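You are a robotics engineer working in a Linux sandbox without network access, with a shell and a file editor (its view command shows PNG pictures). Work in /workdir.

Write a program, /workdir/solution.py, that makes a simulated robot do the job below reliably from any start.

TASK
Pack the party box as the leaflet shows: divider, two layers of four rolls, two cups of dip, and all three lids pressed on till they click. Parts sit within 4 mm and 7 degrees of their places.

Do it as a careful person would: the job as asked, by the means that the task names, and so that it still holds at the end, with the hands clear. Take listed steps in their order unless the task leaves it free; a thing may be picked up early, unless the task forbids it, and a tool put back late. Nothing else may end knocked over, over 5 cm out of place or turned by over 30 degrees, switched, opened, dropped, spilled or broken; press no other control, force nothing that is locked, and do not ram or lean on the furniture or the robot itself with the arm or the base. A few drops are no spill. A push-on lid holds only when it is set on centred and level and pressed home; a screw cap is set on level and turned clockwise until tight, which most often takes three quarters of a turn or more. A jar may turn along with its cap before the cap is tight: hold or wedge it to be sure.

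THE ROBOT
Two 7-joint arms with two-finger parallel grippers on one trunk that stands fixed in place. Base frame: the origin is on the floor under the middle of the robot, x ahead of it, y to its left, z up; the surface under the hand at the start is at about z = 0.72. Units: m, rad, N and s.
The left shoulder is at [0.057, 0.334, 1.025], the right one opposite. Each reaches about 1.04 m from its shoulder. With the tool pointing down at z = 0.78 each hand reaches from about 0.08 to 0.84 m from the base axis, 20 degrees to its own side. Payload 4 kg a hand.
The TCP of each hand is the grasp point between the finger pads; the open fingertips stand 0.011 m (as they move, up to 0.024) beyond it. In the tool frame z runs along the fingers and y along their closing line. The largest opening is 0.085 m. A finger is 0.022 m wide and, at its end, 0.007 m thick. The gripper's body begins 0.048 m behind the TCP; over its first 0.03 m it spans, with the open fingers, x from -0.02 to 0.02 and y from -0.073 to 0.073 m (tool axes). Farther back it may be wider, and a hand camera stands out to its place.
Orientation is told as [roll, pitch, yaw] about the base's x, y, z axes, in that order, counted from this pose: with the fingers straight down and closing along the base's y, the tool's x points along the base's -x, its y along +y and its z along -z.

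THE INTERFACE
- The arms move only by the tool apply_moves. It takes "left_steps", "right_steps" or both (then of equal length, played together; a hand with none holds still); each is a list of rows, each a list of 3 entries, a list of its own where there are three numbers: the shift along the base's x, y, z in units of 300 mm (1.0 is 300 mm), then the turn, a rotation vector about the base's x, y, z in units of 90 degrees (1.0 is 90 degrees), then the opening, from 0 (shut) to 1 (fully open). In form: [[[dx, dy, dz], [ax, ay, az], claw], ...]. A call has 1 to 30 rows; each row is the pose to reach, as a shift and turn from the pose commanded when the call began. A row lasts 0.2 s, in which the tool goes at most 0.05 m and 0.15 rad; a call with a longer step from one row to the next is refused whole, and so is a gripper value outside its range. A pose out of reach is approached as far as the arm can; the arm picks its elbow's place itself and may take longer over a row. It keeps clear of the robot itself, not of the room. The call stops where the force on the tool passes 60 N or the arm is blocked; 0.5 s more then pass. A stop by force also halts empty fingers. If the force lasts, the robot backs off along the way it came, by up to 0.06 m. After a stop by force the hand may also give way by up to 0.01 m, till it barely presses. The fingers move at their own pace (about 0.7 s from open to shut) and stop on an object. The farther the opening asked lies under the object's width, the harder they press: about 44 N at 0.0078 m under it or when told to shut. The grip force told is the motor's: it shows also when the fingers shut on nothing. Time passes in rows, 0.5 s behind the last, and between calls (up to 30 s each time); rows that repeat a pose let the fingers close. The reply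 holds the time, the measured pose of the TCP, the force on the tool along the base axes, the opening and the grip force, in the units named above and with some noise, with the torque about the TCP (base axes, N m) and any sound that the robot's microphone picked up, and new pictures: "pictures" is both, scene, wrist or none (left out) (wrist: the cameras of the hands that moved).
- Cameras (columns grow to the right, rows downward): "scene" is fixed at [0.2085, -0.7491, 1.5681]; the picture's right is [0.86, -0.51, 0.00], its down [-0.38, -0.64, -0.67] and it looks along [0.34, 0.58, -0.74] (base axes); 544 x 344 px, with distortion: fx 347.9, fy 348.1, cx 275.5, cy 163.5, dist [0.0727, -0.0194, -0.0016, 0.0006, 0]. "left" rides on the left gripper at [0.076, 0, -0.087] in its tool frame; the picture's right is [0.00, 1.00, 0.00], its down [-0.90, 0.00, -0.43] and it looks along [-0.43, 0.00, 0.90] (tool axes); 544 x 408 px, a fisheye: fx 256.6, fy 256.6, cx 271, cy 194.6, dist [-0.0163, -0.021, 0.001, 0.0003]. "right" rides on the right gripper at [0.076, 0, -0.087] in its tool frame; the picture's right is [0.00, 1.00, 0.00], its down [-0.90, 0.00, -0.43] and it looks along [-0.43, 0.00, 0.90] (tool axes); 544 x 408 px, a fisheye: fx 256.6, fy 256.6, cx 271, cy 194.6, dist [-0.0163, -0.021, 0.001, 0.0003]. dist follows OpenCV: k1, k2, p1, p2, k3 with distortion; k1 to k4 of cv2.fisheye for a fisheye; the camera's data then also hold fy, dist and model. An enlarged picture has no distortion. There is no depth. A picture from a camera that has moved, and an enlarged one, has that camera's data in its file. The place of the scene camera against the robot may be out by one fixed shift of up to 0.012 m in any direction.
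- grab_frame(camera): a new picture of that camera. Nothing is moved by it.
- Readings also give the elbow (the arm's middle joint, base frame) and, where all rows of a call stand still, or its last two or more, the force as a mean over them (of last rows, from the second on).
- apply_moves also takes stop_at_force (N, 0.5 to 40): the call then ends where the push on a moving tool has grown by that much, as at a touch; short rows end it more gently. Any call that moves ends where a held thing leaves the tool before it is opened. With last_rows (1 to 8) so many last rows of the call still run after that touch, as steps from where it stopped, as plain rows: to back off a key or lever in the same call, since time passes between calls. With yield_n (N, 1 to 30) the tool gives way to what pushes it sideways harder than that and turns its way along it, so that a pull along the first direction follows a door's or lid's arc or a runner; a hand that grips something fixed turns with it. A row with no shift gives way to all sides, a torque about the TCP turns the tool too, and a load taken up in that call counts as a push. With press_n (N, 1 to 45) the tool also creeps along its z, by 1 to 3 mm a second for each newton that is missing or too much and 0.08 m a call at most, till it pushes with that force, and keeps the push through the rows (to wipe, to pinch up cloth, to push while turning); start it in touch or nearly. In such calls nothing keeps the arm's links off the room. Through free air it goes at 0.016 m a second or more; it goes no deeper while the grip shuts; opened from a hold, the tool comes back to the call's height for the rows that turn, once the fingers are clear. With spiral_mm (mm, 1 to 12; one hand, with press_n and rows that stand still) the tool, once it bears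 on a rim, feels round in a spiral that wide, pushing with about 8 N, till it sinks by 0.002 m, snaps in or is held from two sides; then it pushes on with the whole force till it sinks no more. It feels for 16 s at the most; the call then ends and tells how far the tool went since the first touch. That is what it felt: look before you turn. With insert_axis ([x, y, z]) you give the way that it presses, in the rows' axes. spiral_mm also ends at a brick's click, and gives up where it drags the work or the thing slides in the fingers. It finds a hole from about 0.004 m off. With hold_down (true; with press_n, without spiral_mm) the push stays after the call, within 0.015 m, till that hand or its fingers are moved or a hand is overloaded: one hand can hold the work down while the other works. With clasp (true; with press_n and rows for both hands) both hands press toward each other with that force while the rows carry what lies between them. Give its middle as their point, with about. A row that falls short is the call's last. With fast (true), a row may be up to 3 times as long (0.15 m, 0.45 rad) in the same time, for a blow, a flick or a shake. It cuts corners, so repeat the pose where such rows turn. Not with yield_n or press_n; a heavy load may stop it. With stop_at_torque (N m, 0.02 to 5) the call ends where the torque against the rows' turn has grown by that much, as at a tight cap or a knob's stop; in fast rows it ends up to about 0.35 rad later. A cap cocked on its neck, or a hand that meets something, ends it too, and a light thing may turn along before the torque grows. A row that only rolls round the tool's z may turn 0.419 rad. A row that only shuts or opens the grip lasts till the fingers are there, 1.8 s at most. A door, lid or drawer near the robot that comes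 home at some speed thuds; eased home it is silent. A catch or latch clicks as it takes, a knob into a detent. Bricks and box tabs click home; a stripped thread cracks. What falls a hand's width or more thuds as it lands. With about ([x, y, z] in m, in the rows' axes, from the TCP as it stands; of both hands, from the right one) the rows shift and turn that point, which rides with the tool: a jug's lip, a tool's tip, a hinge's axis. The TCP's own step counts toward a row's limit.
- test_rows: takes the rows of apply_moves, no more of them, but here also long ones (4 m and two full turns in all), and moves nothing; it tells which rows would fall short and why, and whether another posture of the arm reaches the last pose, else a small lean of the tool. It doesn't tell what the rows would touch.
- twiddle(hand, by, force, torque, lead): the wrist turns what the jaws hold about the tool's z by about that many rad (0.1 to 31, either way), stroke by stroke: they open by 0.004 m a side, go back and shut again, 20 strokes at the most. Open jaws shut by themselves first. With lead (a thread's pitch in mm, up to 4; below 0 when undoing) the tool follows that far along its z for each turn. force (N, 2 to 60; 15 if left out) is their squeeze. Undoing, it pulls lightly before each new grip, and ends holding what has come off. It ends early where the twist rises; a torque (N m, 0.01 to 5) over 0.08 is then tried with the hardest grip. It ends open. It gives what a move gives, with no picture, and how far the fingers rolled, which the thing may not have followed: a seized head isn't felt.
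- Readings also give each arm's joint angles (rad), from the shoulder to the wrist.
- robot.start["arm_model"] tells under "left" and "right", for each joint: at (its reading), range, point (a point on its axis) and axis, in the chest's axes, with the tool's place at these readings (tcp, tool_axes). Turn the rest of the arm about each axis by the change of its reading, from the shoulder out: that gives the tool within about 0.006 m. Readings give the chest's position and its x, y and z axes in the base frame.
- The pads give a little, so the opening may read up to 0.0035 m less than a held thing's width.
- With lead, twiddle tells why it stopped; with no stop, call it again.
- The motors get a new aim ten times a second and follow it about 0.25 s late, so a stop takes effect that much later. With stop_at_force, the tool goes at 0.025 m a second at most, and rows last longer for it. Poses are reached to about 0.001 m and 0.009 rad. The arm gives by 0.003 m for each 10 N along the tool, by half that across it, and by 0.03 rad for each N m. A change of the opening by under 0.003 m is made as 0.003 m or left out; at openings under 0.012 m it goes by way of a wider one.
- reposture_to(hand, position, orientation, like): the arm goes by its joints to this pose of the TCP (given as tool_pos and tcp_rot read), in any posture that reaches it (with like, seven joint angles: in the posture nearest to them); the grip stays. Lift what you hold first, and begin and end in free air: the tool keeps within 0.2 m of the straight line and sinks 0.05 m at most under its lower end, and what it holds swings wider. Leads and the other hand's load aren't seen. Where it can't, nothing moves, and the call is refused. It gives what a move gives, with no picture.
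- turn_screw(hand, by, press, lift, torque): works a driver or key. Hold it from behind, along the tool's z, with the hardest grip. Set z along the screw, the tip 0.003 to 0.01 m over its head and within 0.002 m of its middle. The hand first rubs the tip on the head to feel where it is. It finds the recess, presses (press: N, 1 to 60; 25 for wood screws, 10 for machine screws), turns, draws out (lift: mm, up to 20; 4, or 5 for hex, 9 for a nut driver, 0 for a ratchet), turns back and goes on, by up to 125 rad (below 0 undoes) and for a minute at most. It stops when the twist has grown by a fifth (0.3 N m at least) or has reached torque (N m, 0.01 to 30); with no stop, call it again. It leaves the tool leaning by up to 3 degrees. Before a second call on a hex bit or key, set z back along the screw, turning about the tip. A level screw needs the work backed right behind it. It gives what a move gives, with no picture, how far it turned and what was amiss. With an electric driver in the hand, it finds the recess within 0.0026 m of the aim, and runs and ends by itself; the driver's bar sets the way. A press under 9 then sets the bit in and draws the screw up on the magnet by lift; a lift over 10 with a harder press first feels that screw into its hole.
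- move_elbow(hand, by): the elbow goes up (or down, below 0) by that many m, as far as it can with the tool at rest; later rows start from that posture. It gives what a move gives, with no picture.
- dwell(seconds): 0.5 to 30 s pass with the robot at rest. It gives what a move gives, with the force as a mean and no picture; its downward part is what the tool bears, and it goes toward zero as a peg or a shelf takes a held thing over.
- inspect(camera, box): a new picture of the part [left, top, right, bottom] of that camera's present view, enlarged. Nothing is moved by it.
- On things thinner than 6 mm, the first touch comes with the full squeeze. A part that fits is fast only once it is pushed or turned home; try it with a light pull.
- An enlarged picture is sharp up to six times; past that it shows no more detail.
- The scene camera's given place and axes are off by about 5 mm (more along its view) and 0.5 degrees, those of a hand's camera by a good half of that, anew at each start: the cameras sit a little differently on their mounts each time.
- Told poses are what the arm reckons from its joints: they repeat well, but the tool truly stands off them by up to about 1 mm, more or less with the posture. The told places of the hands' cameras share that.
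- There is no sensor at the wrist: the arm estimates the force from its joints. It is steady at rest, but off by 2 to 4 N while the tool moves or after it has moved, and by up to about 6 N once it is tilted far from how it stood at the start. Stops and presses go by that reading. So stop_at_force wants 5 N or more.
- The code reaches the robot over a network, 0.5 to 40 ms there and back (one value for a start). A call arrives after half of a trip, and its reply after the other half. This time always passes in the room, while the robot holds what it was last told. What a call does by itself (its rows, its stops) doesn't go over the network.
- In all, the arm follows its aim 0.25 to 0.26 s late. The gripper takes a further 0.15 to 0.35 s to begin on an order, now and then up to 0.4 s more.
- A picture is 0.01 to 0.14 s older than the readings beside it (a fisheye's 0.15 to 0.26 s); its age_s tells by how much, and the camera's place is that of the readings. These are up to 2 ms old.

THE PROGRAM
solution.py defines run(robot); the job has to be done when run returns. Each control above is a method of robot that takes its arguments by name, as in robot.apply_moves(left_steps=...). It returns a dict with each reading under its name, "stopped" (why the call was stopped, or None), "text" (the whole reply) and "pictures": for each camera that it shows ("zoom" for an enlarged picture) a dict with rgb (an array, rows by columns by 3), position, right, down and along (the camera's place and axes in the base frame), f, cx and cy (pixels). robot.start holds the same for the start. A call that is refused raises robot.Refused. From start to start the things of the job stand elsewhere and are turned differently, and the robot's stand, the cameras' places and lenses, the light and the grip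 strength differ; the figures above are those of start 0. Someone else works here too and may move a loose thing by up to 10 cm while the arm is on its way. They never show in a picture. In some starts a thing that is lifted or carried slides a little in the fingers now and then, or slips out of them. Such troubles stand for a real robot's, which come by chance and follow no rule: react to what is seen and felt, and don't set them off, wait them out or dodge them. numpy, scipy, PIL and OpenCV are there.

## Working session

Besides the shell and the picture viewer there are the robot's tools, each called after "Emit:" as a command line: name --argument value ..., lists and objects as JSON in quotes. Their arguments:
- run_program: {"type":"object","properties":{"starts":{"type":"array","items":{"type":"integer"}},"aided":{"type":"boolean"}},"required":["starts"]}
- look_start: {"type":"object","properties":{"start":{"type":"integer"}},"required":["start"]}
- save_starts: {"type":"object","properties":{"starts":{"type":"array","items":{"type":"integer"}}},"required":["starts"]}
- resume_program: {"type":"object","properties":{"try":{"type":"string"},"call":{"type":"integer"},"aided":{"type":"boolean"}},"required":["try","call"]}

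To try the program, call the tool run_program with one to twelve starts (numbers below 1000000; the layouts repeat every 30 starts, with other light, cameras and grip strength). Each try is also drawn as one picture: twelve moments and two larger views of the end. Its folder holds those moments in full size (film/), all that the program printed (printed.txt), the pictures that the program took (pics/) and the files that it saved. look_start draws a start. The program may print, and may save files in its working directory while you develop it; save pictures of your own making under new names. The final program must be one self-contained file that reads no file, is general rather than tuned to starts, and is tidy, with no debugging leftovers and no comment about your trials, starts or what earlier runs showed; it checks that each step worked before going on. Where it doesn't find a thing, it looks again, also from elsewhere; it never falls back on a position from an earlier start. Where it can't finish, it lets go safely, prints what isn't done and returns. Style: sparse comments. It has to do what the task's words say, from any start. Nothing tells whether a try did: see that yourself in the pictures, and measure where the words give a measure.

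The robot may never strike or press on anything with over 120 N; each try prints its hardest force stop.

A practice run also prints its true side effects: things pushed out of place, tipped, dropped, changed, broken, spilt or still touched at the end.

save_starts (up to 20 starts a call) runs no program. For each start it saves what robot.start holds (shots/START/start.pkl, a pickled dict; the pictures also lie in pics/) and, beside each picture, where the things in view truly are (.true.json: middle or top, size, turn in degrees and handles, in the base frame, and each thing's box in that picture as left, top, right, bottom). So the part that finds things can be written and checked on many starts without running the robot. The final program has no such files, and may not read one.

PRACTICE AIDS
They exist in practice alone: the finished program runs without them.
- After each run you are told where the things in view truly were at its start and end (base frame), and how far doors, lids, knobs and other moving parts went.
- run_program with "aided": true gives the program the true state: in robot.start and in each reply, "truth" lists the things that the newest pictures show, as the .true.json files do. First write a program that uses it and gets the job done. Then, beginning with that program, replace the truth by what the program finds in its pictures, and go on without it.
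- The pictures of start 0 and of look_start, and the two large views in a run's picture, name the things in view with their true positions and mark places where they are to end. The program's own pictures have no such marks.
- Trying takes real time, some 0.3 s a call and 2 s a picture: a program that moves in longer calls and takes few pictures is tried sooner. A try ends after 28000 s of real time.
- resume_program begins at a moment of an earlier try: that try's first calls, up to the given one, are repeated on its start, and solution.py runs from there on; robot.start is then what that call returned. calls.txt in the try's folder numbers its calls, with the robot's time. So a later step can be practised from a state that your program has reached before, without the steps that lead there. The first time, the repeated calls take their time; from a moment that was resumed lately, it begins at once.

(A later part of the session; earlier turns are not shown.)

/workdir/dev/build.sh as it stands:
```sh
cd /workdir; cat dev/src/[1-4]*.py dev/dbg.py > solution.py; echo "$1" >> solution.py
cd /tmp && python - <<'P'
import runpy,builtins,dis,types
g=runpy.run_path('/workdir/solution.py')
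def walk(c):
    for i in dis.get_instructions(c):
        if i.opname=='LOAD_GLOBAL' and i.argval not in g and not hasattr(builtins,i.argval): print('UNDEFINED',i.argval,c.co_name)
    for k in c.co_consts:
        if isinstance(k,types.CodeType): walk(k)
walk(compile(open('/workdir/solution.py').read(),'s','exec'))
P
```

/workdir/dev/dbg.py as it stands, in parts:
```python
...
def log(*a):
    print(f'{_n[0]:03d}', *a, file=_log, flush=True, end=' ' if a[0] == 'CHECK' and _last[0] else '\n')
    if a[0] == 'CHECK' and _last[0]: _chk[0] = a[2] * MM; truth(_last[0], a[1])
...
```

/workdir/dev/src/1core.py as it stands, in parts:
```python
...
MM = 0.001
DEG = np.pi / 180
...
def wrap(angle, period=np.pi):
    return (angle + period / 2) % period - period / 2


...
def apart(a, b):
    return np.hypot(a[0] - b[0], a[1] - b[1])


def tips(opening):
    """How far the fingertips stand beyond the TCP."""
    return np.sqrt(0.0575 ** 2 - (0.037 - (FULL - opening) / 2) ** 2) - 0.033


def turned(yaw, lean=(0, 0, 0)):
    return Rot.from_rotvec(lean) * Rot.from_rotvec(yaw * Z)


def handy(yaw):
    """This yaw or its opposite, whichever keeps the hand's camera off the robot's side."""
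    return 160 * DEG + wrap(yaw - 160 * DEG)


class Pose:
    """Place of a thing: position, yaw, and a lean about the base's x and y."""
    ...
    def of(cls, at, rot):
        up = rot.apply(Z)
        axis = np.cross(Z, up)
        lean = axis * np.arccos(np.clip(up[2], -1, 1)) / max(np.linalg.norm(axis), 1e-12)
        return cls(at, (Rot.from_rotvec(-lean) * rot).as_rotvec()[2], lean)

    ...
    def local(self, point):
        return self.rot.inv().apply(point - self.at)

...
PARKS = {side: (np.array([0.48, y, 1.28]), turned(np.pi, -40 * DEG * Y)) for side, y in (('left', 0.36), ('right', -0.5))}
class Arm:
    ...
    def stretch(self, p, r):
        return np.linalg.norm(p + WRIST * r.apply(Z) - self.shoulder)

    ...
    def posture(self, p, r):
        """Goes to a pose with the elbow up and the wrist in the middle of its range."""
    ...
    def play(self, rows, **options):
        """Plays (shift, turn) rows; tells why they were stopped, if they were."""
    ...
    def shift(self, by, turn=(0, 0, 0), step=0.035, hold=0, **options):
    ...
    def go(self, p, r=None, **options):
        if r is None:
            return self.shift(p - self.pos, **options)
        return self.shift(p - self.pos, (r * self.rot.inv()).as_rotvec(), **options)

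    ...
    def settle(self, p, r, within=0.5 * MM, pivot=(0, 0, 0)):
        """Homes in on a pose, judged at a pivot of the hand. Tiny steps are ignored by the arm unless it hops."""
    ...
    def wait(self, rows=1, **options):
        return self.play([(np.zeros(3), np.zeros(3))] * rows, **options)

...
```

```bash
cd /workdir; cat > /tmp/head.py <<'E'
def true_roll(arm):
    t = arm.robot.grab_frame(camera=arm.side)['truth']; h = Pose.of(arm.pos, arm.rot)
    t = min([x for x in t if 'roll' in x['name']], key=lambda x: np.linalg.norm(np.array(x['centre']) - h.at))
    return t
def state(arm):
    t = true_roll(arm); c = Pose.of(arm.pos, arm.rot).local(np.array(t['centre'])) / MM
    return f"w{arm.width*1e3:.1f}/{arm.squeeze} z{c[2]:.1f} t{t['tilt']} s{t['size'][1]*1e3:.0f}"
def run(robot):
    rolls = [x for x in robot.start['truth'] if 'roll' in x['name']]
    seen = []
    for x in rolls:
        if all(apart(x['centre'], y['centre']) > 0.01 for y in seen): seen.append(x)
    mid = np.mean([x['centre'] for x in seen], 0); side = 'left' if mid[1] > 0 else 'right'
    arm = Arm(robot, side); o = 'left' if side == 'right' else 'right'; other = Arm(robot, o); other.posture(*PARKS[o])
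    arm.posture(np.array([0.42, 0.2 if side == 'left' else -0.25, 1.0]), turned(np.pi))
    seen.sort(key=lambda x: arm.stretch(np.array(x['centre']), turned(0)))
    log(side, len(seen), mid)
    home = [None]
    def nxt():
        arm.opening = 0.034
        if home[0]: arm.wait(); arm.shift(0.04 * Z)
        if not seen: return False
        x = seen.pop(0); r = turned(handy(x['yaw'] * DEG)); p = np.array(x['centre']) + (tips(0.02) - 8.5 * MM) * Z
        arm.go(p + 0.08 * Z, r, hold=3); x = true_roll(arm); r = turned(handy(x['yaw'] * DEG)); p = np.array(x['centre']) + (tips(0.02) - 8.5 * MM) * Z
        arm.go(p + 0.04 * Z, r); arm.go(p, r, step=0.008); arm.settle(p, r); home[0] = p, r
        return True
    def g(w): arm.opening = w * MM; arm.wait(); return round(arm.width * 1e3, 1)
    def force(n=4):
        f = [arm.squeeze]
        for i in range(n - 1): arm.reply = robot.dwell(seconds=0.5); f.append(arm.squeeze)
        return round(np.mean(f), 2)
    nxt()
E
cat /tmp/head.py - > /tmp/exp.py <<'E'
    for i in range(240):
        w = (19.9, 19.75, 19.6)[i % 3]
        a, b, c = g(30), g(24), g(w); f = force(3)
        log('T', w, a, b, c, f, round(arm.width * 1e3, 1))
        if f > 5 or c < 17.5:
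            log('CRUSH')
            if not nxt(): break
    g(34); arm.shift(0.04 * Z)
E
bash dev/build.sh "$(cat /tmp/exp.py)"
```

```text
(no output)
```

Emit:
run_program --starts '[0,2,3,5,6,7]' --aided true

```text
start 0: the program ran to its end; ended at 1302 s after 1214 calls; force stops 0; side effects: pb roll4 broken; picture: runs/043_start0/film.png
truly, at the start (base frame, m): party box middle [0.577, -0.145, 0.751], turned -84.0 degrees; divider middle [0.505, -0.537, 0.751], turned -90.0 degrees; fluted liner middle [0.668, -0.345, 0.737], turned -90.0 degrees; fried party roll middle [0.667, 0.275, 0.734], turned 0.0 degrees; fried party roll middle [0.667, 0.22, 0.734], turned 0.0 degrees; fried party roll middle [0.667, 0.165, 0.734], turned 0.0 degrees; fried party roll middle [0.667, 0.11, 0.734], turned 0.0 degrees; fluted liner middle [0.668, -0.495, 0.737], turned -90.0 degrees; fried party roll middle [0.56, 0.275, 0.734], turned 0.0 degrees; fried party roll middle [0.56, 0.22, 0.734], turned 0.0 degrees; fried party roll middle [0.56, 0.165, 0.734], turned 0.0 degrees; fried party roll middle [0.56, 0.11, 0.734], turned 0.0 degrees; dip cup middle [0.468, 0.269, 0.742], turned -90.0 degrees; dip cup middle [0.468, 0.196, 0.742], turned -90.0 degrees; cup lid middle [0.468, 0.123, 0.728], turned -90.0 degrees; cup lid middle [0.468, 0.05, 0.728], turned -90.0 degrees
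truly, at the end (base frame, m): party box middle [0.577, -0.145, 0.751], turned -84.0 degrees; divider middle [0.505, -0.537, 0.751], turned -90.0 degrees; fluted liner middle [0.668, -0.345, 0.737], turned -90.0 degrees; fried party roll middle [0.667, 0.275, 0.734], turned 0.0 degrees; fried party roll middle [0.667, 0.22, 0.734], turned 0.0 degrees; fried party roll middle [0.667, 0.165, 0.734], turned 0.0 degrees; fried party roll middle [0.667, 0.11, 0.734], turned 0.0 degrees; fluted liner middle [0.668, -0.495, 0.737], turned -90.0 degrees; fried party roll middle [0.56, 0.274, 0.734], turned 0.0 degrees; fried party roll middle [0.56, 0.22, 0.734], turned 0.0 degrees; fried party roll middle [0.56, 0.165, 0.734], turned 0.0 degrees; fried party roll middle [0.56, 0.11, 0.734], turned 0.0 degrees; dip cup middle [0.468, 0.269, 0.742], turned -90.0 degrees; dip cup middle [0.468, 0.196, 0.742], turned -90.0 degrees; cup lid middle [0.468, 0.123, 0.728], turned -90.0 degrees; cup lid middle [0.468, 0.05, 0.728], turned -90.0 degrees

start 2: the program ran to its end; ended at 1298 s after 1212 calls; force stops 0; side effects: pb roll4 broken; picture: runs/043_start2/film.png
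truly, at the start (base frame, m): party box middle [0.435, -0.13, 0.751], turned -90.0 degrees; divider middle [0.355, -0.537, 0.751], turned -90.0 degrees; fluted liner middle [0.518, -0.345, 0.737], turned -90.0 degrees; fried party roll middle [0.519, 0.276, 0.734], turned -1.0 degrees; fried party roll middle [0.518, 0.221, 0.734], turned -1.0 degrees; fried party roll middle [0.517, 0.166, 0.734], turned -1.0 degrees; fried party roll middle [0.515, 0.111, 0.734], turned -1.0 degrees; fluted liner middle [0.518, -0.495, 0.737], turned -90.0 degrees; fried party roll middle [0.412, 0.279, 0.734], turned -1.0 degrees; fried party roll middle [0.411, 0.224, 0.734], turned -1.0 degrees; fried party roll middle [0.41, 0.169, 0.734], turned -1.0 degrees; fried party roll middle [0.408, 0.114, 0.734], turned -1.0 degrees; dip cup middle [0.32, 0.275, 0.742], turned -91.0 degrees; dip cup middle [0.318, 0.202, 0.742], turned -91.0 degrees; cup lid middle [0.317, 0.129, 0.728], turned -91.0 degrees; cup lid middle [0.315, 0.056, 0.728], turned -91.0 degrees
truly, at the end (base frame, m): party box middle [0.435, -0.13, 0.751], turned -90.0 degrees; divider middle [0.355, -0.537, 0.751], turned -90.0 degrees; fluted liner middle [0.518, -0.345, 0.737], turned -90.0 degrees; fried party roll middle [0.519, 0.276, 0.734], turned -1.0 degrees; fried party roll middle [0.518, 0.221, 0.734], turned -1.0 degrees; fried party roll middle [0.517, 0.166, 0.734], turned -1.0 degrees; fried party roll middle [0.515, 0.111, 0.734], turned -1.0 degrees; fluted liner middle [0.518, -0.495, 0.737], turned -90.0 degrees; fried party roll middle [0.412, 0.278, 0.734], turned -2.0 degrees; fried party roll middle [0.411, 0.224, 0.734], turned -1.0 degrees; fried party roll middle [0.41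, 0.169, 0.734], turned -1.0 degrees; fried party roll middle [0.408, 0.114, 0.734], turned -1.0 degrees; dip cup middle [0.32, 0.275, 0.742], turned -91.0 degrees; dip cup middle [0.318, 0.202, 0.742], turned -91.0 degrees; cup lid middle [0.317, 0.129, 0.728], turned -91.0 degrees; cup lid middle [0.315, 0.056, 0.728], turned -91.0 degrees

start 3: the program ran to its end; ended at 1278 s after 1212 calls; force stops 0; side effects: none; picture: runs/043_start3/film.png
truly, at the start (base frame, m): party box middle [0.385, -0.13, 0.751], turned -90.0 degrees; divider middle [0.307, -0.529, 0.751], turned -88.0 degrees; fluted liner middle [0.464, -0.332, 0.737], turned -88.0 degrees; fried party roll middle [0.458, 0.274, 0.734], turned 1.0 degrees; fried party roll middle [0.459, 0.219, 0.734], turned 1.0 degrees; fried party roll middle [0.46, 0.164, 0.734], turned 1.0 degrees; fried party roll middle [0.461, 0.109, 0.734], turned 1.0 degrees; fluted liner middle [0.469, -0.482, 0.737], turned -88.0 degrees; fried party roll middle [0.351, 0.273, 0.734], turned 1.0 degrees; fried party roll middle [0.352, 0.218, 0.734], turned 1.0 degrees; fried party roll middle [0.353, 0.163, 0.734], turned 1.0 degrees; fried party roll middle [0.354, 0.108, 0.734], turned 1.0 degrees; dip cup middle [0.259, 0.266, 0.742], turned -89.0 degrees; dip cup middle [0.26, 0.193, 0.742], turned -89.0 degrees; cup lid middle [0.261, 0.12, 0.728], turned -89.0 degrees; cup lid middle [0.262, 0.047, 0.728], turned -89.0 degrees
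truly, at the end (base frame, m): party box middle [0.385, -0.13, 0.751], turned -90.0 degrees; divider middle [0.307, -0.529, 0.751], turned -88.0 degrees; fluted liner middle [0.464, -0.332, 0.737], turned -88.0 degrees; fried party roll middle [0.458, 0.274, 0.734], turned 1.0 degrees; fried party roll middle [0.459, 0.219, 0.734], turned 1.0 degrees; fried party roll middle [0.46, 0.164, 0.734], turned 1.0 degrees; fried party roll middle [0.461, 0.109, 0.734], turned 1.0 degrees; fluted liner middle [0.469, -0.482, 0.737], turned -88.0 degrees; fried party roll middle [0.351, 0.273, 0.734], turned 1.0 degrees; fried party roll middle [0.352, 0.218, 0.734], turned 1.0 degrees; fried party roll middle [0.353, 0.163, 0.734], turned 1.0 degrees; fried party roll middle [0.354, 0.108, 0.734], turned 1.0 degrees; dip cup middle [0.259, 0.266, 0.742], turned -89.0 degrees; dip cup middle [0.26, 0.193, 0.742], turned -89.0 degrees; cup lid middle [0.261, 0.12, 0.728], turned -89.0 degrees; cup lid middle [0.262, 0.047, 0.728], turned -89.0 degrees

start 5: the program ran to its end; ended at 1305 s after 1210 calls; force stops 0; side effects: pb roll4 broken; picture: runs/043_start5/film.png
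truly, at the start (base frame, m): party box middle [0.425, -0.233, 0.751], turned -85.0 degrees; divider middle [0.355, -0.637, 0.751], turned -90.0 degrees; fluted liner middle [0.518, -0.445, 0.737], turned -90.0 degrees; fried party roll middle [0.52, 0.179, 0.734], turned 2.0 degrees; fried party roll middle [0.522, 0.124, 0.734], turned 2.0 degrees; fried party roll middle [0.524, 0.069, 0.734], turned 2.0 degrees; fried party roll middle [0.526, 0.014, 0.734], turned 2.0 degrees; fluted liner middle [0.518, -0.595, 0.737], turned -90.0 degrees; fried party roll middle [0.413, 0.175, 0.734], turned 2.0 degrees; fried party roll middle [0.415, 0.12, 0.734], turned 2.0 degrees; fried party roll middle [0.417, 0.065, 0.734], turned 2.0 degrees; fried party roll middle [0.419, 0.01, 0.734], turned 2.0 degrees; dip cup middle [0.321, 0.166, 0.742], turned -88.0 degrees; dip cup middle [0.324, 0.093, 0.742], turned -88.0 degrees; cup lid middle [0.327, 0.02, 0.728], turned -88.0 degrees; cup lid middle [0.329, -0.053, 0.728], turned -88.0 degrees
truly, at the end (base frame, m): party box middle [0.425, -0.233, 0.751], turned -85.0 degrees; divider middle [0.355, -0.637, 0.751], turned -90.0 degrees; fluted liner middle [0.518, -0.445, 0.737], turned -90.0 degrees; fried party roll middle [0.52, 0.179, 0.734], turned 2.0 degrees; fried party roll middle [0.522, 0.124, 0.734], turned 2.0 degrees; fried party roll middle [0.524, 0.069, 0.734], turned 2.0 degrees; fried party roll middle [0.526, 0.014, 0.734], turned 2.0 degrees; fluted liner middle [0.518, -0.595, 0.737], turned -90.0 degrees; fried party roll middle [0.413, 0.174, 0.734], turned 2.0 degrees; fried party roll middle [0.415, 0.12, 0.734], turned 2.0 degrees; fried party roll middle [0.417, 0.065, 0.734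], turned 2.0 degrees; fried party roll middle [0.419, 0.01, 0.734], turned 2.0 degrees; dip cup middle [0.321, 0.166, 0.742], turned -88.0 degrees; dip cup middle [0.324, 0.093, 0.742], turned -88.0 degrees; cup lid middle [0.327, 0.02, 0.728], turned -88.0 degrees; cup lid middle [0.329, -0.053, 0.728], turned -88.0 degrees

start 6: the program ran to its end; ended at 1310 s after 1209 calls; force stops 0; side effects: pb roll4 broken; picture: runs/043_start6/film.png
truly, at the start (base frame, m): party box middle [0.483, -0.234, 0.751], turned -91.0 degrees; divider middle [0.41, -0.644, 0.751], turned -86.0 degrees; fluted liner middle [0.56, -0.441, 0.737], turned -86.0 degrees; fried party roll middle [0.559, 0.177, 0.734], turned 1.0 degrees; fried party roll middle [0.561, 0.122, 0.734], turned 1.0 degrees; fried party roll middle [0.562, 0.067, 0.734], turned 1.0 degrees; fried party roll middle [0.564, 0.012, 0.734], turned 1.0 degrees; fluted liner middle [0.57, -0.591, 0.737], turned -86.0 degrees; fried party roll middle [0.452, 0.174, 0.734], turned 1.0 degrees; fried party roll middle [0.454, 0.119, 0.734], turned 1.0 degrees; fried party roll middle [0.455, 0.064, 0.734], turned 1.0 degrees; fried party roll middle [0.457, 0.009, 0.734], turned 1.0 degrees; dip cup middle [0.361, 0.166, 0.742], turned -89.0 degrees; dip cup middle [0.363, 0.093, 0.742], turned -89.0 degrees; cup lid middle [0.364, 0.02, 0.728], turned -89.0 degrees; cup lid middle [0.366, -0.053, 0.728], turned -89.0 degrees
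truly, at the end (base frame, m): party box middle [0.483, -0.234, 0.751], turned -91.0 degrees; divider middle [0.41, -0.644, 0.751], turned -86.0 degrees; fluted liner middle [0.56, -0.441, 0.737], turned -86.0 degrees; fried party roll middle [0.559, 0.177, 0.734], turned 1.0 degrees; fried party roll middle [0.561, 0.122, 0.734], turned 1.0 degrees; fried party roll middle [0.562, 0.067, 0.734], turned 1.0 degrees; fried party roll middle [0.564, 0.012, 0.734], turned 1.0 degrees; fluted liner middle [0.57, -0.591, 0.737], turned -86.0 degrees; fried party roll middle [0.452, 0.174, 0.734], turned 1.0 degrees; fried party roll middle [0.454, 0.119, 0.734], turned 1.0 degrees; fried party roll middle [0.455, 0.064, 0.734], turned 1.0 degrees; fried party roll middle [0.457, 0.009, 0.734], turned 1.0 degrees; dip cup middle [0.361, 0.166, 0.742], turned -89.0 degrees; dip cup middle [0.363, 0.093, 0.742], turned -89.0 degrees; cup lid middle [0.364, 0.02, 0.728], turned -89.0 degrees; cup lid middle [0.366, -0.053, 0.728], turned -89.0 degrees

start 7: the program ran to its end; ended at 1313 s after 1210 calls; force stops 0; side effects: none; picture: runs/043_start7/film.png
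truly, at the start (base frame, m): party box middle [0.517, -0.081, 0.751], turned -86.0 degrees; divider middle [0.455, -0.487, 0.751], turned -90.0 degrees; fluted liner middle [0.618, -0.295, 0.737], turned -90.0 degrees; fried party roll middle [0.621, 0.332, 0.734], turned 1.0 degrees; fried party roll middle [0.622, 0.277, 0.734], turned 1.0 degrees; fried party roll middle [0.623, 0.222, 0.734], turned 1.0 degrees; fried party roll middle [0.625, 0.167, 0.734], turned 1.0 degrees; fluted liner middle [0.618, -0.445, 0.737], turned -90.0 degrees; fried party roll middle [0.514, 0.33, 0.734], turned 1.0 degrees; fried party roll middle [0.515, 0.275, 0.734], turned 1.0 degrees; fried party roll middle [0.516, 0.22, 0.734], turned 1.0 degrees; fried party roll middle [0.518, 0.165, 0.734], turned 1.0 degrees; dip cup middle [0.422, 0.322, 0.742], turned -89.0 degrees; dip cup middle [0.424, 0.249, 0.742], turned -89.0 degrees; cup lid middle [0.425, 0.176, 0.728], turned -89.0 degrees; cup lid middle [0.427, 0.103, 0.728], turned -89.0 degrees
truly, at the end (base frame, m): party box middle [0.517, -0.081, 0.751], turned -86.0 degrees; divider middle [0.455, -0.487, 0.751], turned -90.0 degrees; fluted liner middle [0.618, -0.295, 0.737], turned -90.0 degrees; fried party roll middle [0.621, 0.332, 0.734], turned 1.0 degrees; fried party roll middle [0.622, 0.277, 0.734], turned 1.0 degrees; fried party roll middle [0.623, 0.222, 0.734], turned 1.0 degrees; fried party roll middle [0.625, 0.167, 0.734], turned 1.0 degrees; fluted liner middle [0.618, -0.445, 0.737], turned -90.0 degrees; fried party roll middle [0.514, 0.33, 0.734], turned 1.0 degrees; fried party roll middle [0.515, 0.275, 0.734], turned 1.0 degrees; fried party roll middle [0.516, 0.22, 0.734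], turned 1.0 degrees; fried party roll middle [0.518, 0.165, 0.734], turned 1.0 degrees; dip cup middle [0.422, 0.322, 0.742], turned -89.0 degrees; dip cup middle [0.424, 0.249, 0.742], turned -89.0 degrees; cup lid middle [0.425, 0.176, 0.728], turned -89.0 degrees; cup lid middle [0.427, 0.103, 0.728], turned -89.0 degrees
```

```bash
cd /workdir; cat > /tmp/an.py <<'E'
import sys,glob,numpy as np,collections
for d in sorted(glob.glob(f'runs/{sys.argv[1]}_*')):
    L=[l.split() for l in open(d+'/log.txt')]
    T=np.array([[float(x) for x in l[2:]] for l in L if l[1]=='T'])
    print(d, sum(l[1]=='CRUSH' for l in L), 'special:', [tuple(t) for t in T if t[3]<19.0 or t[4]>1.8 or t[5]!=t[3] and abs(t[5]-t[3])>.6][:14])
    for w in sorted(set(T[:,0])):
        t=T[T[:,0]==w]
        print('  ',w,'|',' '.join(f"{b}:{dict(sorted(collections.Counter(t[t[:,2]==b,3].tolist()).items()))}".replace(': ',':') for b in sorted(set(t[:,2]))), '| f', {float(c):round(float(t[t[:,3]==c,4].mean()),2) for c in sorted(set(t[:,3]))})
E
python /tmp/an.py 043 | sed 's/np.float64//g' | cut -c1-420
```

```text
runs/043_start0 0 special: []
   19.6 | 23.5:{19.5:22, 20.0:13} 24.0:{19.2:8, 19.5:5, 20.0:17, 20.5:4} 24.5:{19.2:2, 19.5:9} | f {19.2: 0.05, 19.5: 0.34, 20.0: 0.29, 20.5: 0.26}
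   19.75 | 23.5:{19.5:21, 20.0:9} 24.0:{20.0:33, 20.5:7} 24.5:{19.2:1, 19.5:5, 20.0:1, 20.5:3} | f {19.2: 0.1, 19.5: 0.15, 20.0: 0.28, 20.5: 0.34}
   19.9 | 23.5:{19.5:22, 20.0:9} 24.0:{20.0:30, 20.5:8} 24.5:{19.5:6, 20.5:5} | f {19.5: 0.19, 20.0: 0.27, 20.5: 0.26}
runs/043_start2 0 special: []
   19.6 | 23.6:{19.2:1, 19.6:21, 20.0:1} 24.0:{19.2:14, 19.6:1, 20.0:25} 24.4:{19.2:15, 19.6:2} | f {19.2: 0.06, 19.6: 0.13, 20.0: 0.1}
   19.75 | 23.6:{19.6:22, 20.0:1} 24.0:{20.0:39, 20.4:2} 24.4:{19.2:10, 19.6:2, 20.4:4} | f {19.2: 0.07, 19.6: 0.08, 20.0: 0.09, 20.4: 0.17}
   19.9 | 23.6:{19.6:22, 20.0:2} 24.0:{20.0:39, 20.4:1} 24.4:{19.2:5, 19.6:1, 20.4:10} | f {19.2: 0.05, 19.6: 0.05, 20.0: 0.11, 20.4: 0.13}
runs/043_start3 0 special: [((19.6), (29.7), (23.7), (18.3), (2.63), (18.9)), ((19.75), (30.3), (24.3), (20.1), (0.97), (19.5)), ((19.6), (30.0), (24.0), (18.9), (2.2), (18.9)), ((19.6), (29.7), (23.7), (18.9), (2.67), (18.9))]
   19.6 | 23.7:{18.3:1, 18.9:1, 19.5:21, 20.1:2} 24.0:{18.9:1, 19.2:11, 19.5:2, 20.1:17, 20.4:4} 24.3:{19.2:17, 19.5:2, 20.1:1} | f {18.3: 2.63, 18.9: 2.44, 19.2: 0.05, 19.5: 0.11, 20.1: 0.16, 20.4: 0.41}
   19.75 | 23.7:{19.5:19, 20.1:4} 24.0:{20.1:28, 20.4:4} 24.3:{19.2:15, 19.5:2, 20.1:5, 20.4:3} | f {19.2: 0.04, 19.5: 0.05, 20.1: 0.2, 20.4: 0.27}
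   19.9 | 23.7:{19.5:20, 20.1:4} 24.0:{20.1:30, 20.4:4} 24.3:{19.2:8, 19.5:1, 20.1:1, 20.4:12} | f {19.2: 0.06, 19.5: 0.07, 20.1: 0.17, 20.4: 0.16}
runs/043_start5 0 special: [((19.75), (30.1), (24.0), (20.5), (0.23), (19.8))]
   19.6 | 23.7:{19.2:1, 19.5:21, 19.8:2} 24.0:{19.2:14, 19.5:1, 19.8:22, 20.5:1} 24.3:{19.2:15, 19.5:3} | f {19.2: 0.08, 19.5: 0.15, 19.8: 0.11, 20.5: 0.67}
   19.75 | 23.7:{19.5:22, 19.8:2} 24.0:{19.8:37, 20.5:3} 24.3:{19.2:10, 19.5:2, 20.5:4} | f {19.2: 0.06, 19.5: 0.12, 19.8: 0.1, 20.5: 0.17}
   19.9 | 23.7:{19.5:22, 19.8:2} 24.0:{19.8:37, 20.5:2} 24.3:{19.2:5, 19.5:2, 20.5:10} | f {19.2: 0.06, 19.5: 0.08, 19.8: 0.09, 20.5: 0.11}
runs/043_start6 0 special: []
   19.6 | 23.5:{19.7:65, 20.1:6} 24.1:{19.7:6, 20.1:1, 20.4:1} 24.5:{19.7:1} | f {19.7: 0.16, 20.1: 0.65, 20.4: 0.17}
   19.75 | 23.5:{19.7:64, 20.1:7} 24.1:{20.1:1, 20.4:7} 24.5:{19.7:1} | f {19.7: 0.08, 20.1: 0.63, 20.4: 0.49}
   19.9 | 23.5:{19.7:64, 20.1:2} 24.1:{20.1:5, 20.4:2} 24.5:{19.7:6, 20.4:1} | f {19.7: 0.14, 20.1: 0.57, 20.4: 0.4}
runs/043_start7 0 special: []
   19.6 | 23.0:{19.1:1} 23.8:{19.1:2, 19.5:30} 24.2:{19.1:10, 19.5:3, 19.9:18} 24.6:{19.1:16} | f {19.1: 0.06, 19.5: 0.06, 19.9: 0.05}
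   19.75 | 23.8:{19.1:3, 19.5:31, 20.3:1} 24.2:{19.5:1, 19.9:29} 24.6:{19.1:13, 19.9:1, 20.3:1} | f {19.1: 0.06, 19.5: 0.06, 19.9: 0.05, 20.3: 0.29}
   19.9 | 23.0:{19.1:1} 23.8:{19.1:1, 19.5:32, 19.9:1} 24.2:{19.5:2, 19.9:28} 24.6:{19.1:7, 19.9:1, 20.3:7} | f {19.1: 0.07, 19.5: 0.05, 19.9: 0.07, 20.3: 0.07}
```

```bash
cd /workdir; cat > /tmp/an2.py <<'E'
import sys,glob,numpy as np,collections
for d in sorted(glob.glob(f'runs/{sys.argv[1]}_*')):
    L=[l.split() for l in open(d+'/log.txt')]
    T=np.array([[float(x) for x in l[2:]] for l in L if l[1]=='T'])
    k=np.where(T[:,4]>0.3)[0]; k=k.max() if len(k) else 0
    print(d, L[0], k, ' '.join(f'{t[0]}:{t[2]}>{t[3]}/{t[4]}' for t in T[max(0,k-14):k+5]))
E
python /tmp/an2.py 043; grep -n -i -m3 "heard\|crack\|crunch" runs/043_start*/log.txt; head -c 600 runs/043_start7/printed.txt; sed -n 1,12p runs/043_start7/calls.txt | cut -c1-200
```

```text
runs/043_start0 ['000', 'left', '8', '[0.6135', '0.1925', '0.734', ']'] 102 19.75:24.0>20.0/0.2 19.6:24.0>19.5/1.0 19.9:24.5>20.5/0.27 19.75:24.5>19.5/0.67 19.6:23.5>20.0/0.73 19.9:23.5>20.0/0.7 19.75:24.0>20.0/0.7 19.6:24.0>20.0/0.57 19.9:24.0>20.5/0.17 19.75:24.0>20.5/0.3 19.6:24.5>19.5/0.83 19.9:24.5>19.5/0.57 19.75:23.5>20.0/0.47 19.6:23.5>20.0/0.5 19.9:24.0>20.0/0.5 19.75:24.0>20.5/0.0 19.6:24.5>19.2/0.03 19.9:24.5>20.5/0.07 19.75:24.5>20.0/0.03
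runs/043_start2 ['000', 'left', '8', '[0.46375', '0.195', '0.734', ']'] 13 19.9:24.0>20.0/0.53 19.75:24.0>20.4/0.4 19.6:24.0>19.6/0.87 19.9:24.4>20.4/0.2 19.75:24.4>19.6/0.87 19.6:23.6>20.0/0.57 19.9:23.6>20.0/0.67 19.75:24.0>20.0/0.57 19.6:24.0>20.0/0.6 19.9:24.0>20.4/0.57 19.75:24.0>20.4/0.33 19.6:24.4>19.6/0.93 19.9:23.6>20.0/0.87 19.75:23.6>20.0/0.9 19.6:23.6>19.2/0.1 19.9:24.4>20.4/0.17 19.75:24.4>20.4/0.07 19.6:24.4>19.2/0.03
runs/043_start3 ['000', 'left', '8', '[0.406', '0.191', '0.734]'] 37 19.6:24.0>18.9/2.2 19.9:24.3>20.1/0.77 19.75:23.7>20.1/0.47 19.6:24.0>20.4/0.23 19.9:24.0>20.4/0.37 19.75:24.0>20.4/0.4 19.6:24.3>20.1/1.13 19.9:23.7>20.1/0.57 19.75:24.0>20.4/0.6 19.6:24.0>20.4/0.23 19.9:24.0>20.4/0.4 19.75:24.3>20.1/0.97 19.6:23.7>18.9/2.67 19.9:24.3>20.4/0.3 19.75:24.3>20.1/0.5 19.6:23.7>19.5/0.0 19.9:23.7>19.5/0.03 19.75:23.7>19.5/0.07 19.6:23.7>19.5/0.03
runs/043_start5 ['000', 'left', '8', '[0.4695', '0.0945', '0.734', ']'] 22 19.6:23.7>19.8/0.4 19.9:24.0>19.8/0.57 19.75:24.0>20.5/0.23 19.6:24.0>19.5/0.77 19.9:24.3>20.5/0.5 19.75:24.3>19.5/0.93 19.6:23.7>19.8/0.6 19.9:23.7>19.8/0.47 19.75:24.0>19.8/0.5 19.6:24.0>19.8/0.2 19.9:24.0>20.5/0.3 19.75:24.0>20.5/0.27 19.6:24.3>19.5/0.87 19.9:24.3>19.5/0.63 19.75:23.7>19.8/0.57 19.6:23.7>19.2/0.07 19.9:24.3>20.5/0.0 19.75:24.3>20.5/0.13 19.6:24.3>19.2/0.07
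runs/043_start6 ['000', 'left', '8', '[0.508', '0.093', '0.734]'] 46 19.6:24.1>19.7/1.1 19.9:24.5>19.7/1.03 19.75:23.5>20.1/0.77 19.6:23.5>20.1/0.8 19.9:24.1>20.1/0.47 19.75:24.1>20.4/0.47 19.6:24.1>19.7/1.27 19.9:24.5>19.7/0.9 19.75:23.5>20.1/0.7 19.6:23.5>20.1/0.53 19.9:24.1>20.1/0.63 19.75:24.1>20.4/0.47 19.6:24.1>19.7/1.03 19.9:24.5>19.7/0.97 19.75:23.5>20.1/0.63 19.6:23.5>19.7/0.1 19.9:23.5>19.7/0.03 19.75:23.5>19.7/0.13 19.6:23.5>19.7/0.07
runs/043_start7 ['000', 'left', '8', '[0.56925', '0.2485', '0.734', ']'] 1 19.9:23.8>19.9/0.57 19.75:23.8>20.3/0.5 19.6:24.2>19.5/0.03 19.9:23.8>19.5/0.07 19.75:23.8>19.5/0.1 19.6:23.8>19.5/0.03
1 5.5 s reposture_to
2 12.8 s reposture_to
3 15.3 s apply_moves
4 15.3 s grab_frame
5 16.2 s apply_moves
6 17.8 s apply_moves
7 18.7 s apply_moves
8 19.6 s apply_moves
9 20.7 s apply_moves
10 21.9 s apply_moves
11 23.1 s apply_moves
12 24.1 s dwell
```

```bash
cd /workdir; for s in 2 7 6; do grep " T " runs/043_start$s/log.txt | sed -n 100,160p | awk '{printf "%s>%s>%s(%s) ", $4,$5,$6,$3} END {print ""}'; echo; done
```

```text
29.6>23.6>19.6(19.9) 29.6>23.6>19.6(19.75) 29.6>23.6>19.6(19.6) 29.6>23.6>19.6(19.9) 29.6>23.6>19.6(19.75) 29.6>23.6>19.6(19.6) 29.6>23.6>19.6(19.9) 29.6>23.6>19.6(19.75) 29.6>23.6>19.6(19.6) 29.6>23.6>19.6(19.9) 29.6>23.6>19.6(19.75) 29.6>23.6>19.6(19.6) 29.6>23.6>19.6(19.9) 29.6>23.6>19.6(19.75) 29.6>23.6>19.6(19.6) 29.6>23.6>19.6(19.9) 29.6>23.6>19.6(19.75) 29.6>23.6>19.6(19.6) 29.6>23.6>19.6(19.9) 29.6>23.6>19.6(19.75) 29.6>23.6>19.6(19.6) 29.6>23.6>19.6(19.9) 29.6>23.6>19.6(19.75) 29.6>23.6>19.6(19.6) 29.6>23.6>19.6(19.9) 29.6>23.6>19.6(19.75) 29.6>23.6>19.6(19.6) 29.6>23.6>19.6(19.9) 29.6>23.6>19.6(19.75) 29.6>23.6>19.6(19.6) 29.6>23.6>19.6(19.9) 29.6>23.6>19.6(19.75) 29.6>23.6>19.6(19.6) 29.6>23.6>19.6(19.9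) 29.6>23.6>19.6(19.75) 30.4>23.6>19.6(19.6) 30.4>23.6>19.6(19.9) 30.4>23.6>19.6(19.75) 30.4>23.6>19.6(19.6) 30.4>23.6>19.6(19.9) 30.4>23.6>19.6(19.75) 30.4>23.6>19.6(19.6) 30.4>23.6>19.6(19.9) 30.4>23.6>19.6(19.75) 30.4>23.6>19.6(19.6) 30.4>23.6>19.6(19.9) 30.4>23.6>19.6(19.75) 30.4>23.6>19.6(19.6) 30.4>23.6>19.6(19.9) 30.4>23.6>19.6(19.75) 30.4>24.4>19.6(19.6) 30.4>24.4>19.6(19.9) 30.4>24.4>19.6(19.75) 30.4>24.4>19.2(19.6) 30.4>24.4>19.2(19.9) 30.4>24.4>19.2(19.75) 30.4>24.4>19.2(19.6) 30.4>24.4>19.2(19.9) 30.4>24.4>19.2(19.75) 30.4>24.4>19.2(19.6) 30.4>24.4>19.2(19.9) 

30.4>23.8>19.5(19.9) 30.4>23.8>19.5(19.75) 30.4>23.8>19.5(19.6) 30.4>23.8>19.1(19.9) 30.4>24.6>19.1(19.75) 30.4>24.6>19.1(19.6) 30.4>24.6>19.1(19.9) 30.4>24.6>19.1(19.75) 30.4>24.6>19.1(19.6) 30.4>24.6>20.3(19.9) 30.4>24.6>19.1(19.75) 30.4>24.6>19.1(19.6) 30.4>24.6>19.9(19.9) 30.4>24.2>19.9(19.75) 30.0>24.2>19.1(19.6) 30.0>24.2>19.9(19.9) 30.0>24.2>19.9(19.75) 30.0>24.2>19.1(19.6) 30.0>24.2>19.9(19.9) 30.0>24.2>19.9(19.75) 30.0>24.2>19.9(19.6) 30.0>24.2>19.9(19.9) 30.0>24.2>19.9(19.75) 30.0>24.2>19.9(19.6) 30.0>24.2>19.9(19.9) 30.0>24.2>19.9(19.75) 30.0>24.2>19.9(19.6) 30.0>24.2>19.9(19.9) 30.0>24.2>19.9(19.75) 30.0>24.2>19.9(19.6) 30.0>24.2>19.5(19.9) 30.0>23.8>19.5(19.75) 29.6>23.8>19.5(19.6) 29.6>23.8>19.5(19.9) 29.6>23.8>19.5(19.75) 29.6>23.8>19.5(19.6) 29.6>23.8>19.5(19.9) 29.6>23.8>19.5(19.75) 29.6>23.8>19.5(19.6) 29.6>23.8>19.5(19.9) 29.6>23.8>19.5(19.75) 29.6>23.8>19.5(19.6) 29.6>23.8>19.5(19.9) 29.6>23.8>19.5(19.75) 29.6>23.8>19.5(19.6) 30.4>23.8>19.5(19.9) 30.4>23.8>19.5(19.75) 30.4>23.8>19.1(19.6) 30.4>23.0>19.1(19.9) 30.4>24.6>19.1(19.75) 30.4>24.6>19.1(19.6) 30.4>24.6>19.1(19.9) 30.4>24.6>19.1(19.75) 30.4>24.6>19.1(19.6) 30.4>24.6>20.3(19.9) 30.4>24.6>19.1(19.75) 30.4>24.6>19.1(19.6) 30.4>24.2>19.9(19.9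) 30.0>24.2>19.9(19.75) 30.0>24.2>19.1(19.6) 30.0>24.2>19.9(19.9) 

29.6>23.5>19.7(19.9) 30.3>23.5>19.7(19.75) 30.3>23.5>19.7(19.6) 30.3>23.5>19.7(19.9) 30.3>23.5>19.7(19.75) 30.3>23.5>19.7(19.6) 29.6>23.5>19.7(19.9) 30.3>23.5>19.7(19.75) 30.3>23.5>19.7(19.6) 29.6>23.5>19.7(19.9) 30.3>23.5>19.7(19.75) 30.3>23.5>19.7(19.6) 30.3>23.5>19.7(19.9) 29.6>23.5>19.7(19.75) 30.3>23.5>19.7(19.6) 30.3>23.5>19.7(19.9) 30.3>23.5>19.7(19.75) 30.3>23.5>19.7(19.6) 29.6>23.5>19.7(19.9) 30.3>23.5>19.7(19.75) 30.3>23.5>19.7(19.6) 29.6>23.5>19.7(19.9) 30.3>23.5>19.7(19.75) 30.3>23.5>19.7(19.6) 30.3>23.5>19.7(19.9) 30.3>23.5>19.7(19.75) 30.3>23.5>19.7(19.6) 29.6>23.5>19.7(19.9) 30.3>23.5>19.7(19.75) 30.3>23.5>19.7(19.6) 30.3>23.5>19.7(19.9) 29.6>23.5>19.7(19.75) 30.3>23.5>19.7(19.6) 30.3>23.5>19.7(19.9) 30.3>23.5>19.7(19.75) 30.3>23.5>19.7(19.6) 30.3>23.5>19.7(19.9) 30.3>23.5>19.7(19.75) 29.6>23.5>19.7(19.6) 30.3>23.5>19.7(19.9) 30.3>23.5>19.7(19.75) 30.3>23.5>19.7(19.6) 30.3>23.5>19.7(19.9) 29.6>23.5>19.7(19.75) 30.3>23.5>19.7(19.6) 30.3>23.5>19.7(19.9) 30.3>23.5>19.7(19.75) 30.3>23.5>19.7(19.6) 30.3>23.5>19.7(19.9) 29.6>23.5>19.7(19.75) 30.3>23.5>19.7(19.6) 30.3>23.5>19.7(19.9) 30.3>23.5>19.7(19.75) 29.6>23.5>19.7(19.6) 30.3>23.5>19.7(19.9) 30.3>23.5>19.7(19.75) 30.3>23.5>19.7(19.6) 30.3>23.5>19.7(19.9) 30.3>23.5>19.7(19.75) 30.3>23.5>19.7(19.6) 30.3>23.5>19.7(19.9) 
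```

```bash
cd /workdir; cat /tmp/head.py - > /tmp/exp.py <<'E'
    def z():
        t = true_roll(arm); return round(Pose.of(arm.pos, arm.rot).local(np.array(t['centre']))[2] / MM, 1)
    for i in range(36):
        w = (19.9, 20.0)[i % 2]
        before, seq = 0, []
        g(26); g(20.15)
        for k in range(10):
            g(24); c = g(w); seq.append(c)
            if c < max(before - 0.25, 19.65): break
            before = c
        f = force(5)
        if f > 5 or f < 0.15 or c < 17.5:
            log('CRUSH', w, seq, f)
            if not nxt(): break
            continue
        arm.shift(0.012 * Z, step=0.012); z0 = z()
        arm.play([(np.array([0, 0, 0.02]) * s, np.zeros(3)) for s in (1, 2, 2, 1, 0, 0) * 5]); z1 = z()
        arm.wait(30); z2 = z()
        log('T', w, seq, f, z0, round(z1 - z0, 1), round(z2 - z0, 1))
        arm.go(home[0][0] + (1 + min(z0 - z2, 10)) * MM * Z, step=0.01); g(34)
        x = true_roll(arm)
        if i % 6 == 5 or apart(x['centre'], home[0][0]) > 0.003 or abs(wrap(x['yaw'] * DEG - Pose.of(arm.pos, arm.rot).yaw)) > 5 * DEG:
            if not nxt(): break
        else: arm.go(*home[0]); arm.settle(*home[0])
    g(34); arm.shift(0.04 * Z)
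E
bash dev/build.sh "$(cat /tmp/exp.py)"
```

```text
(no output)
```

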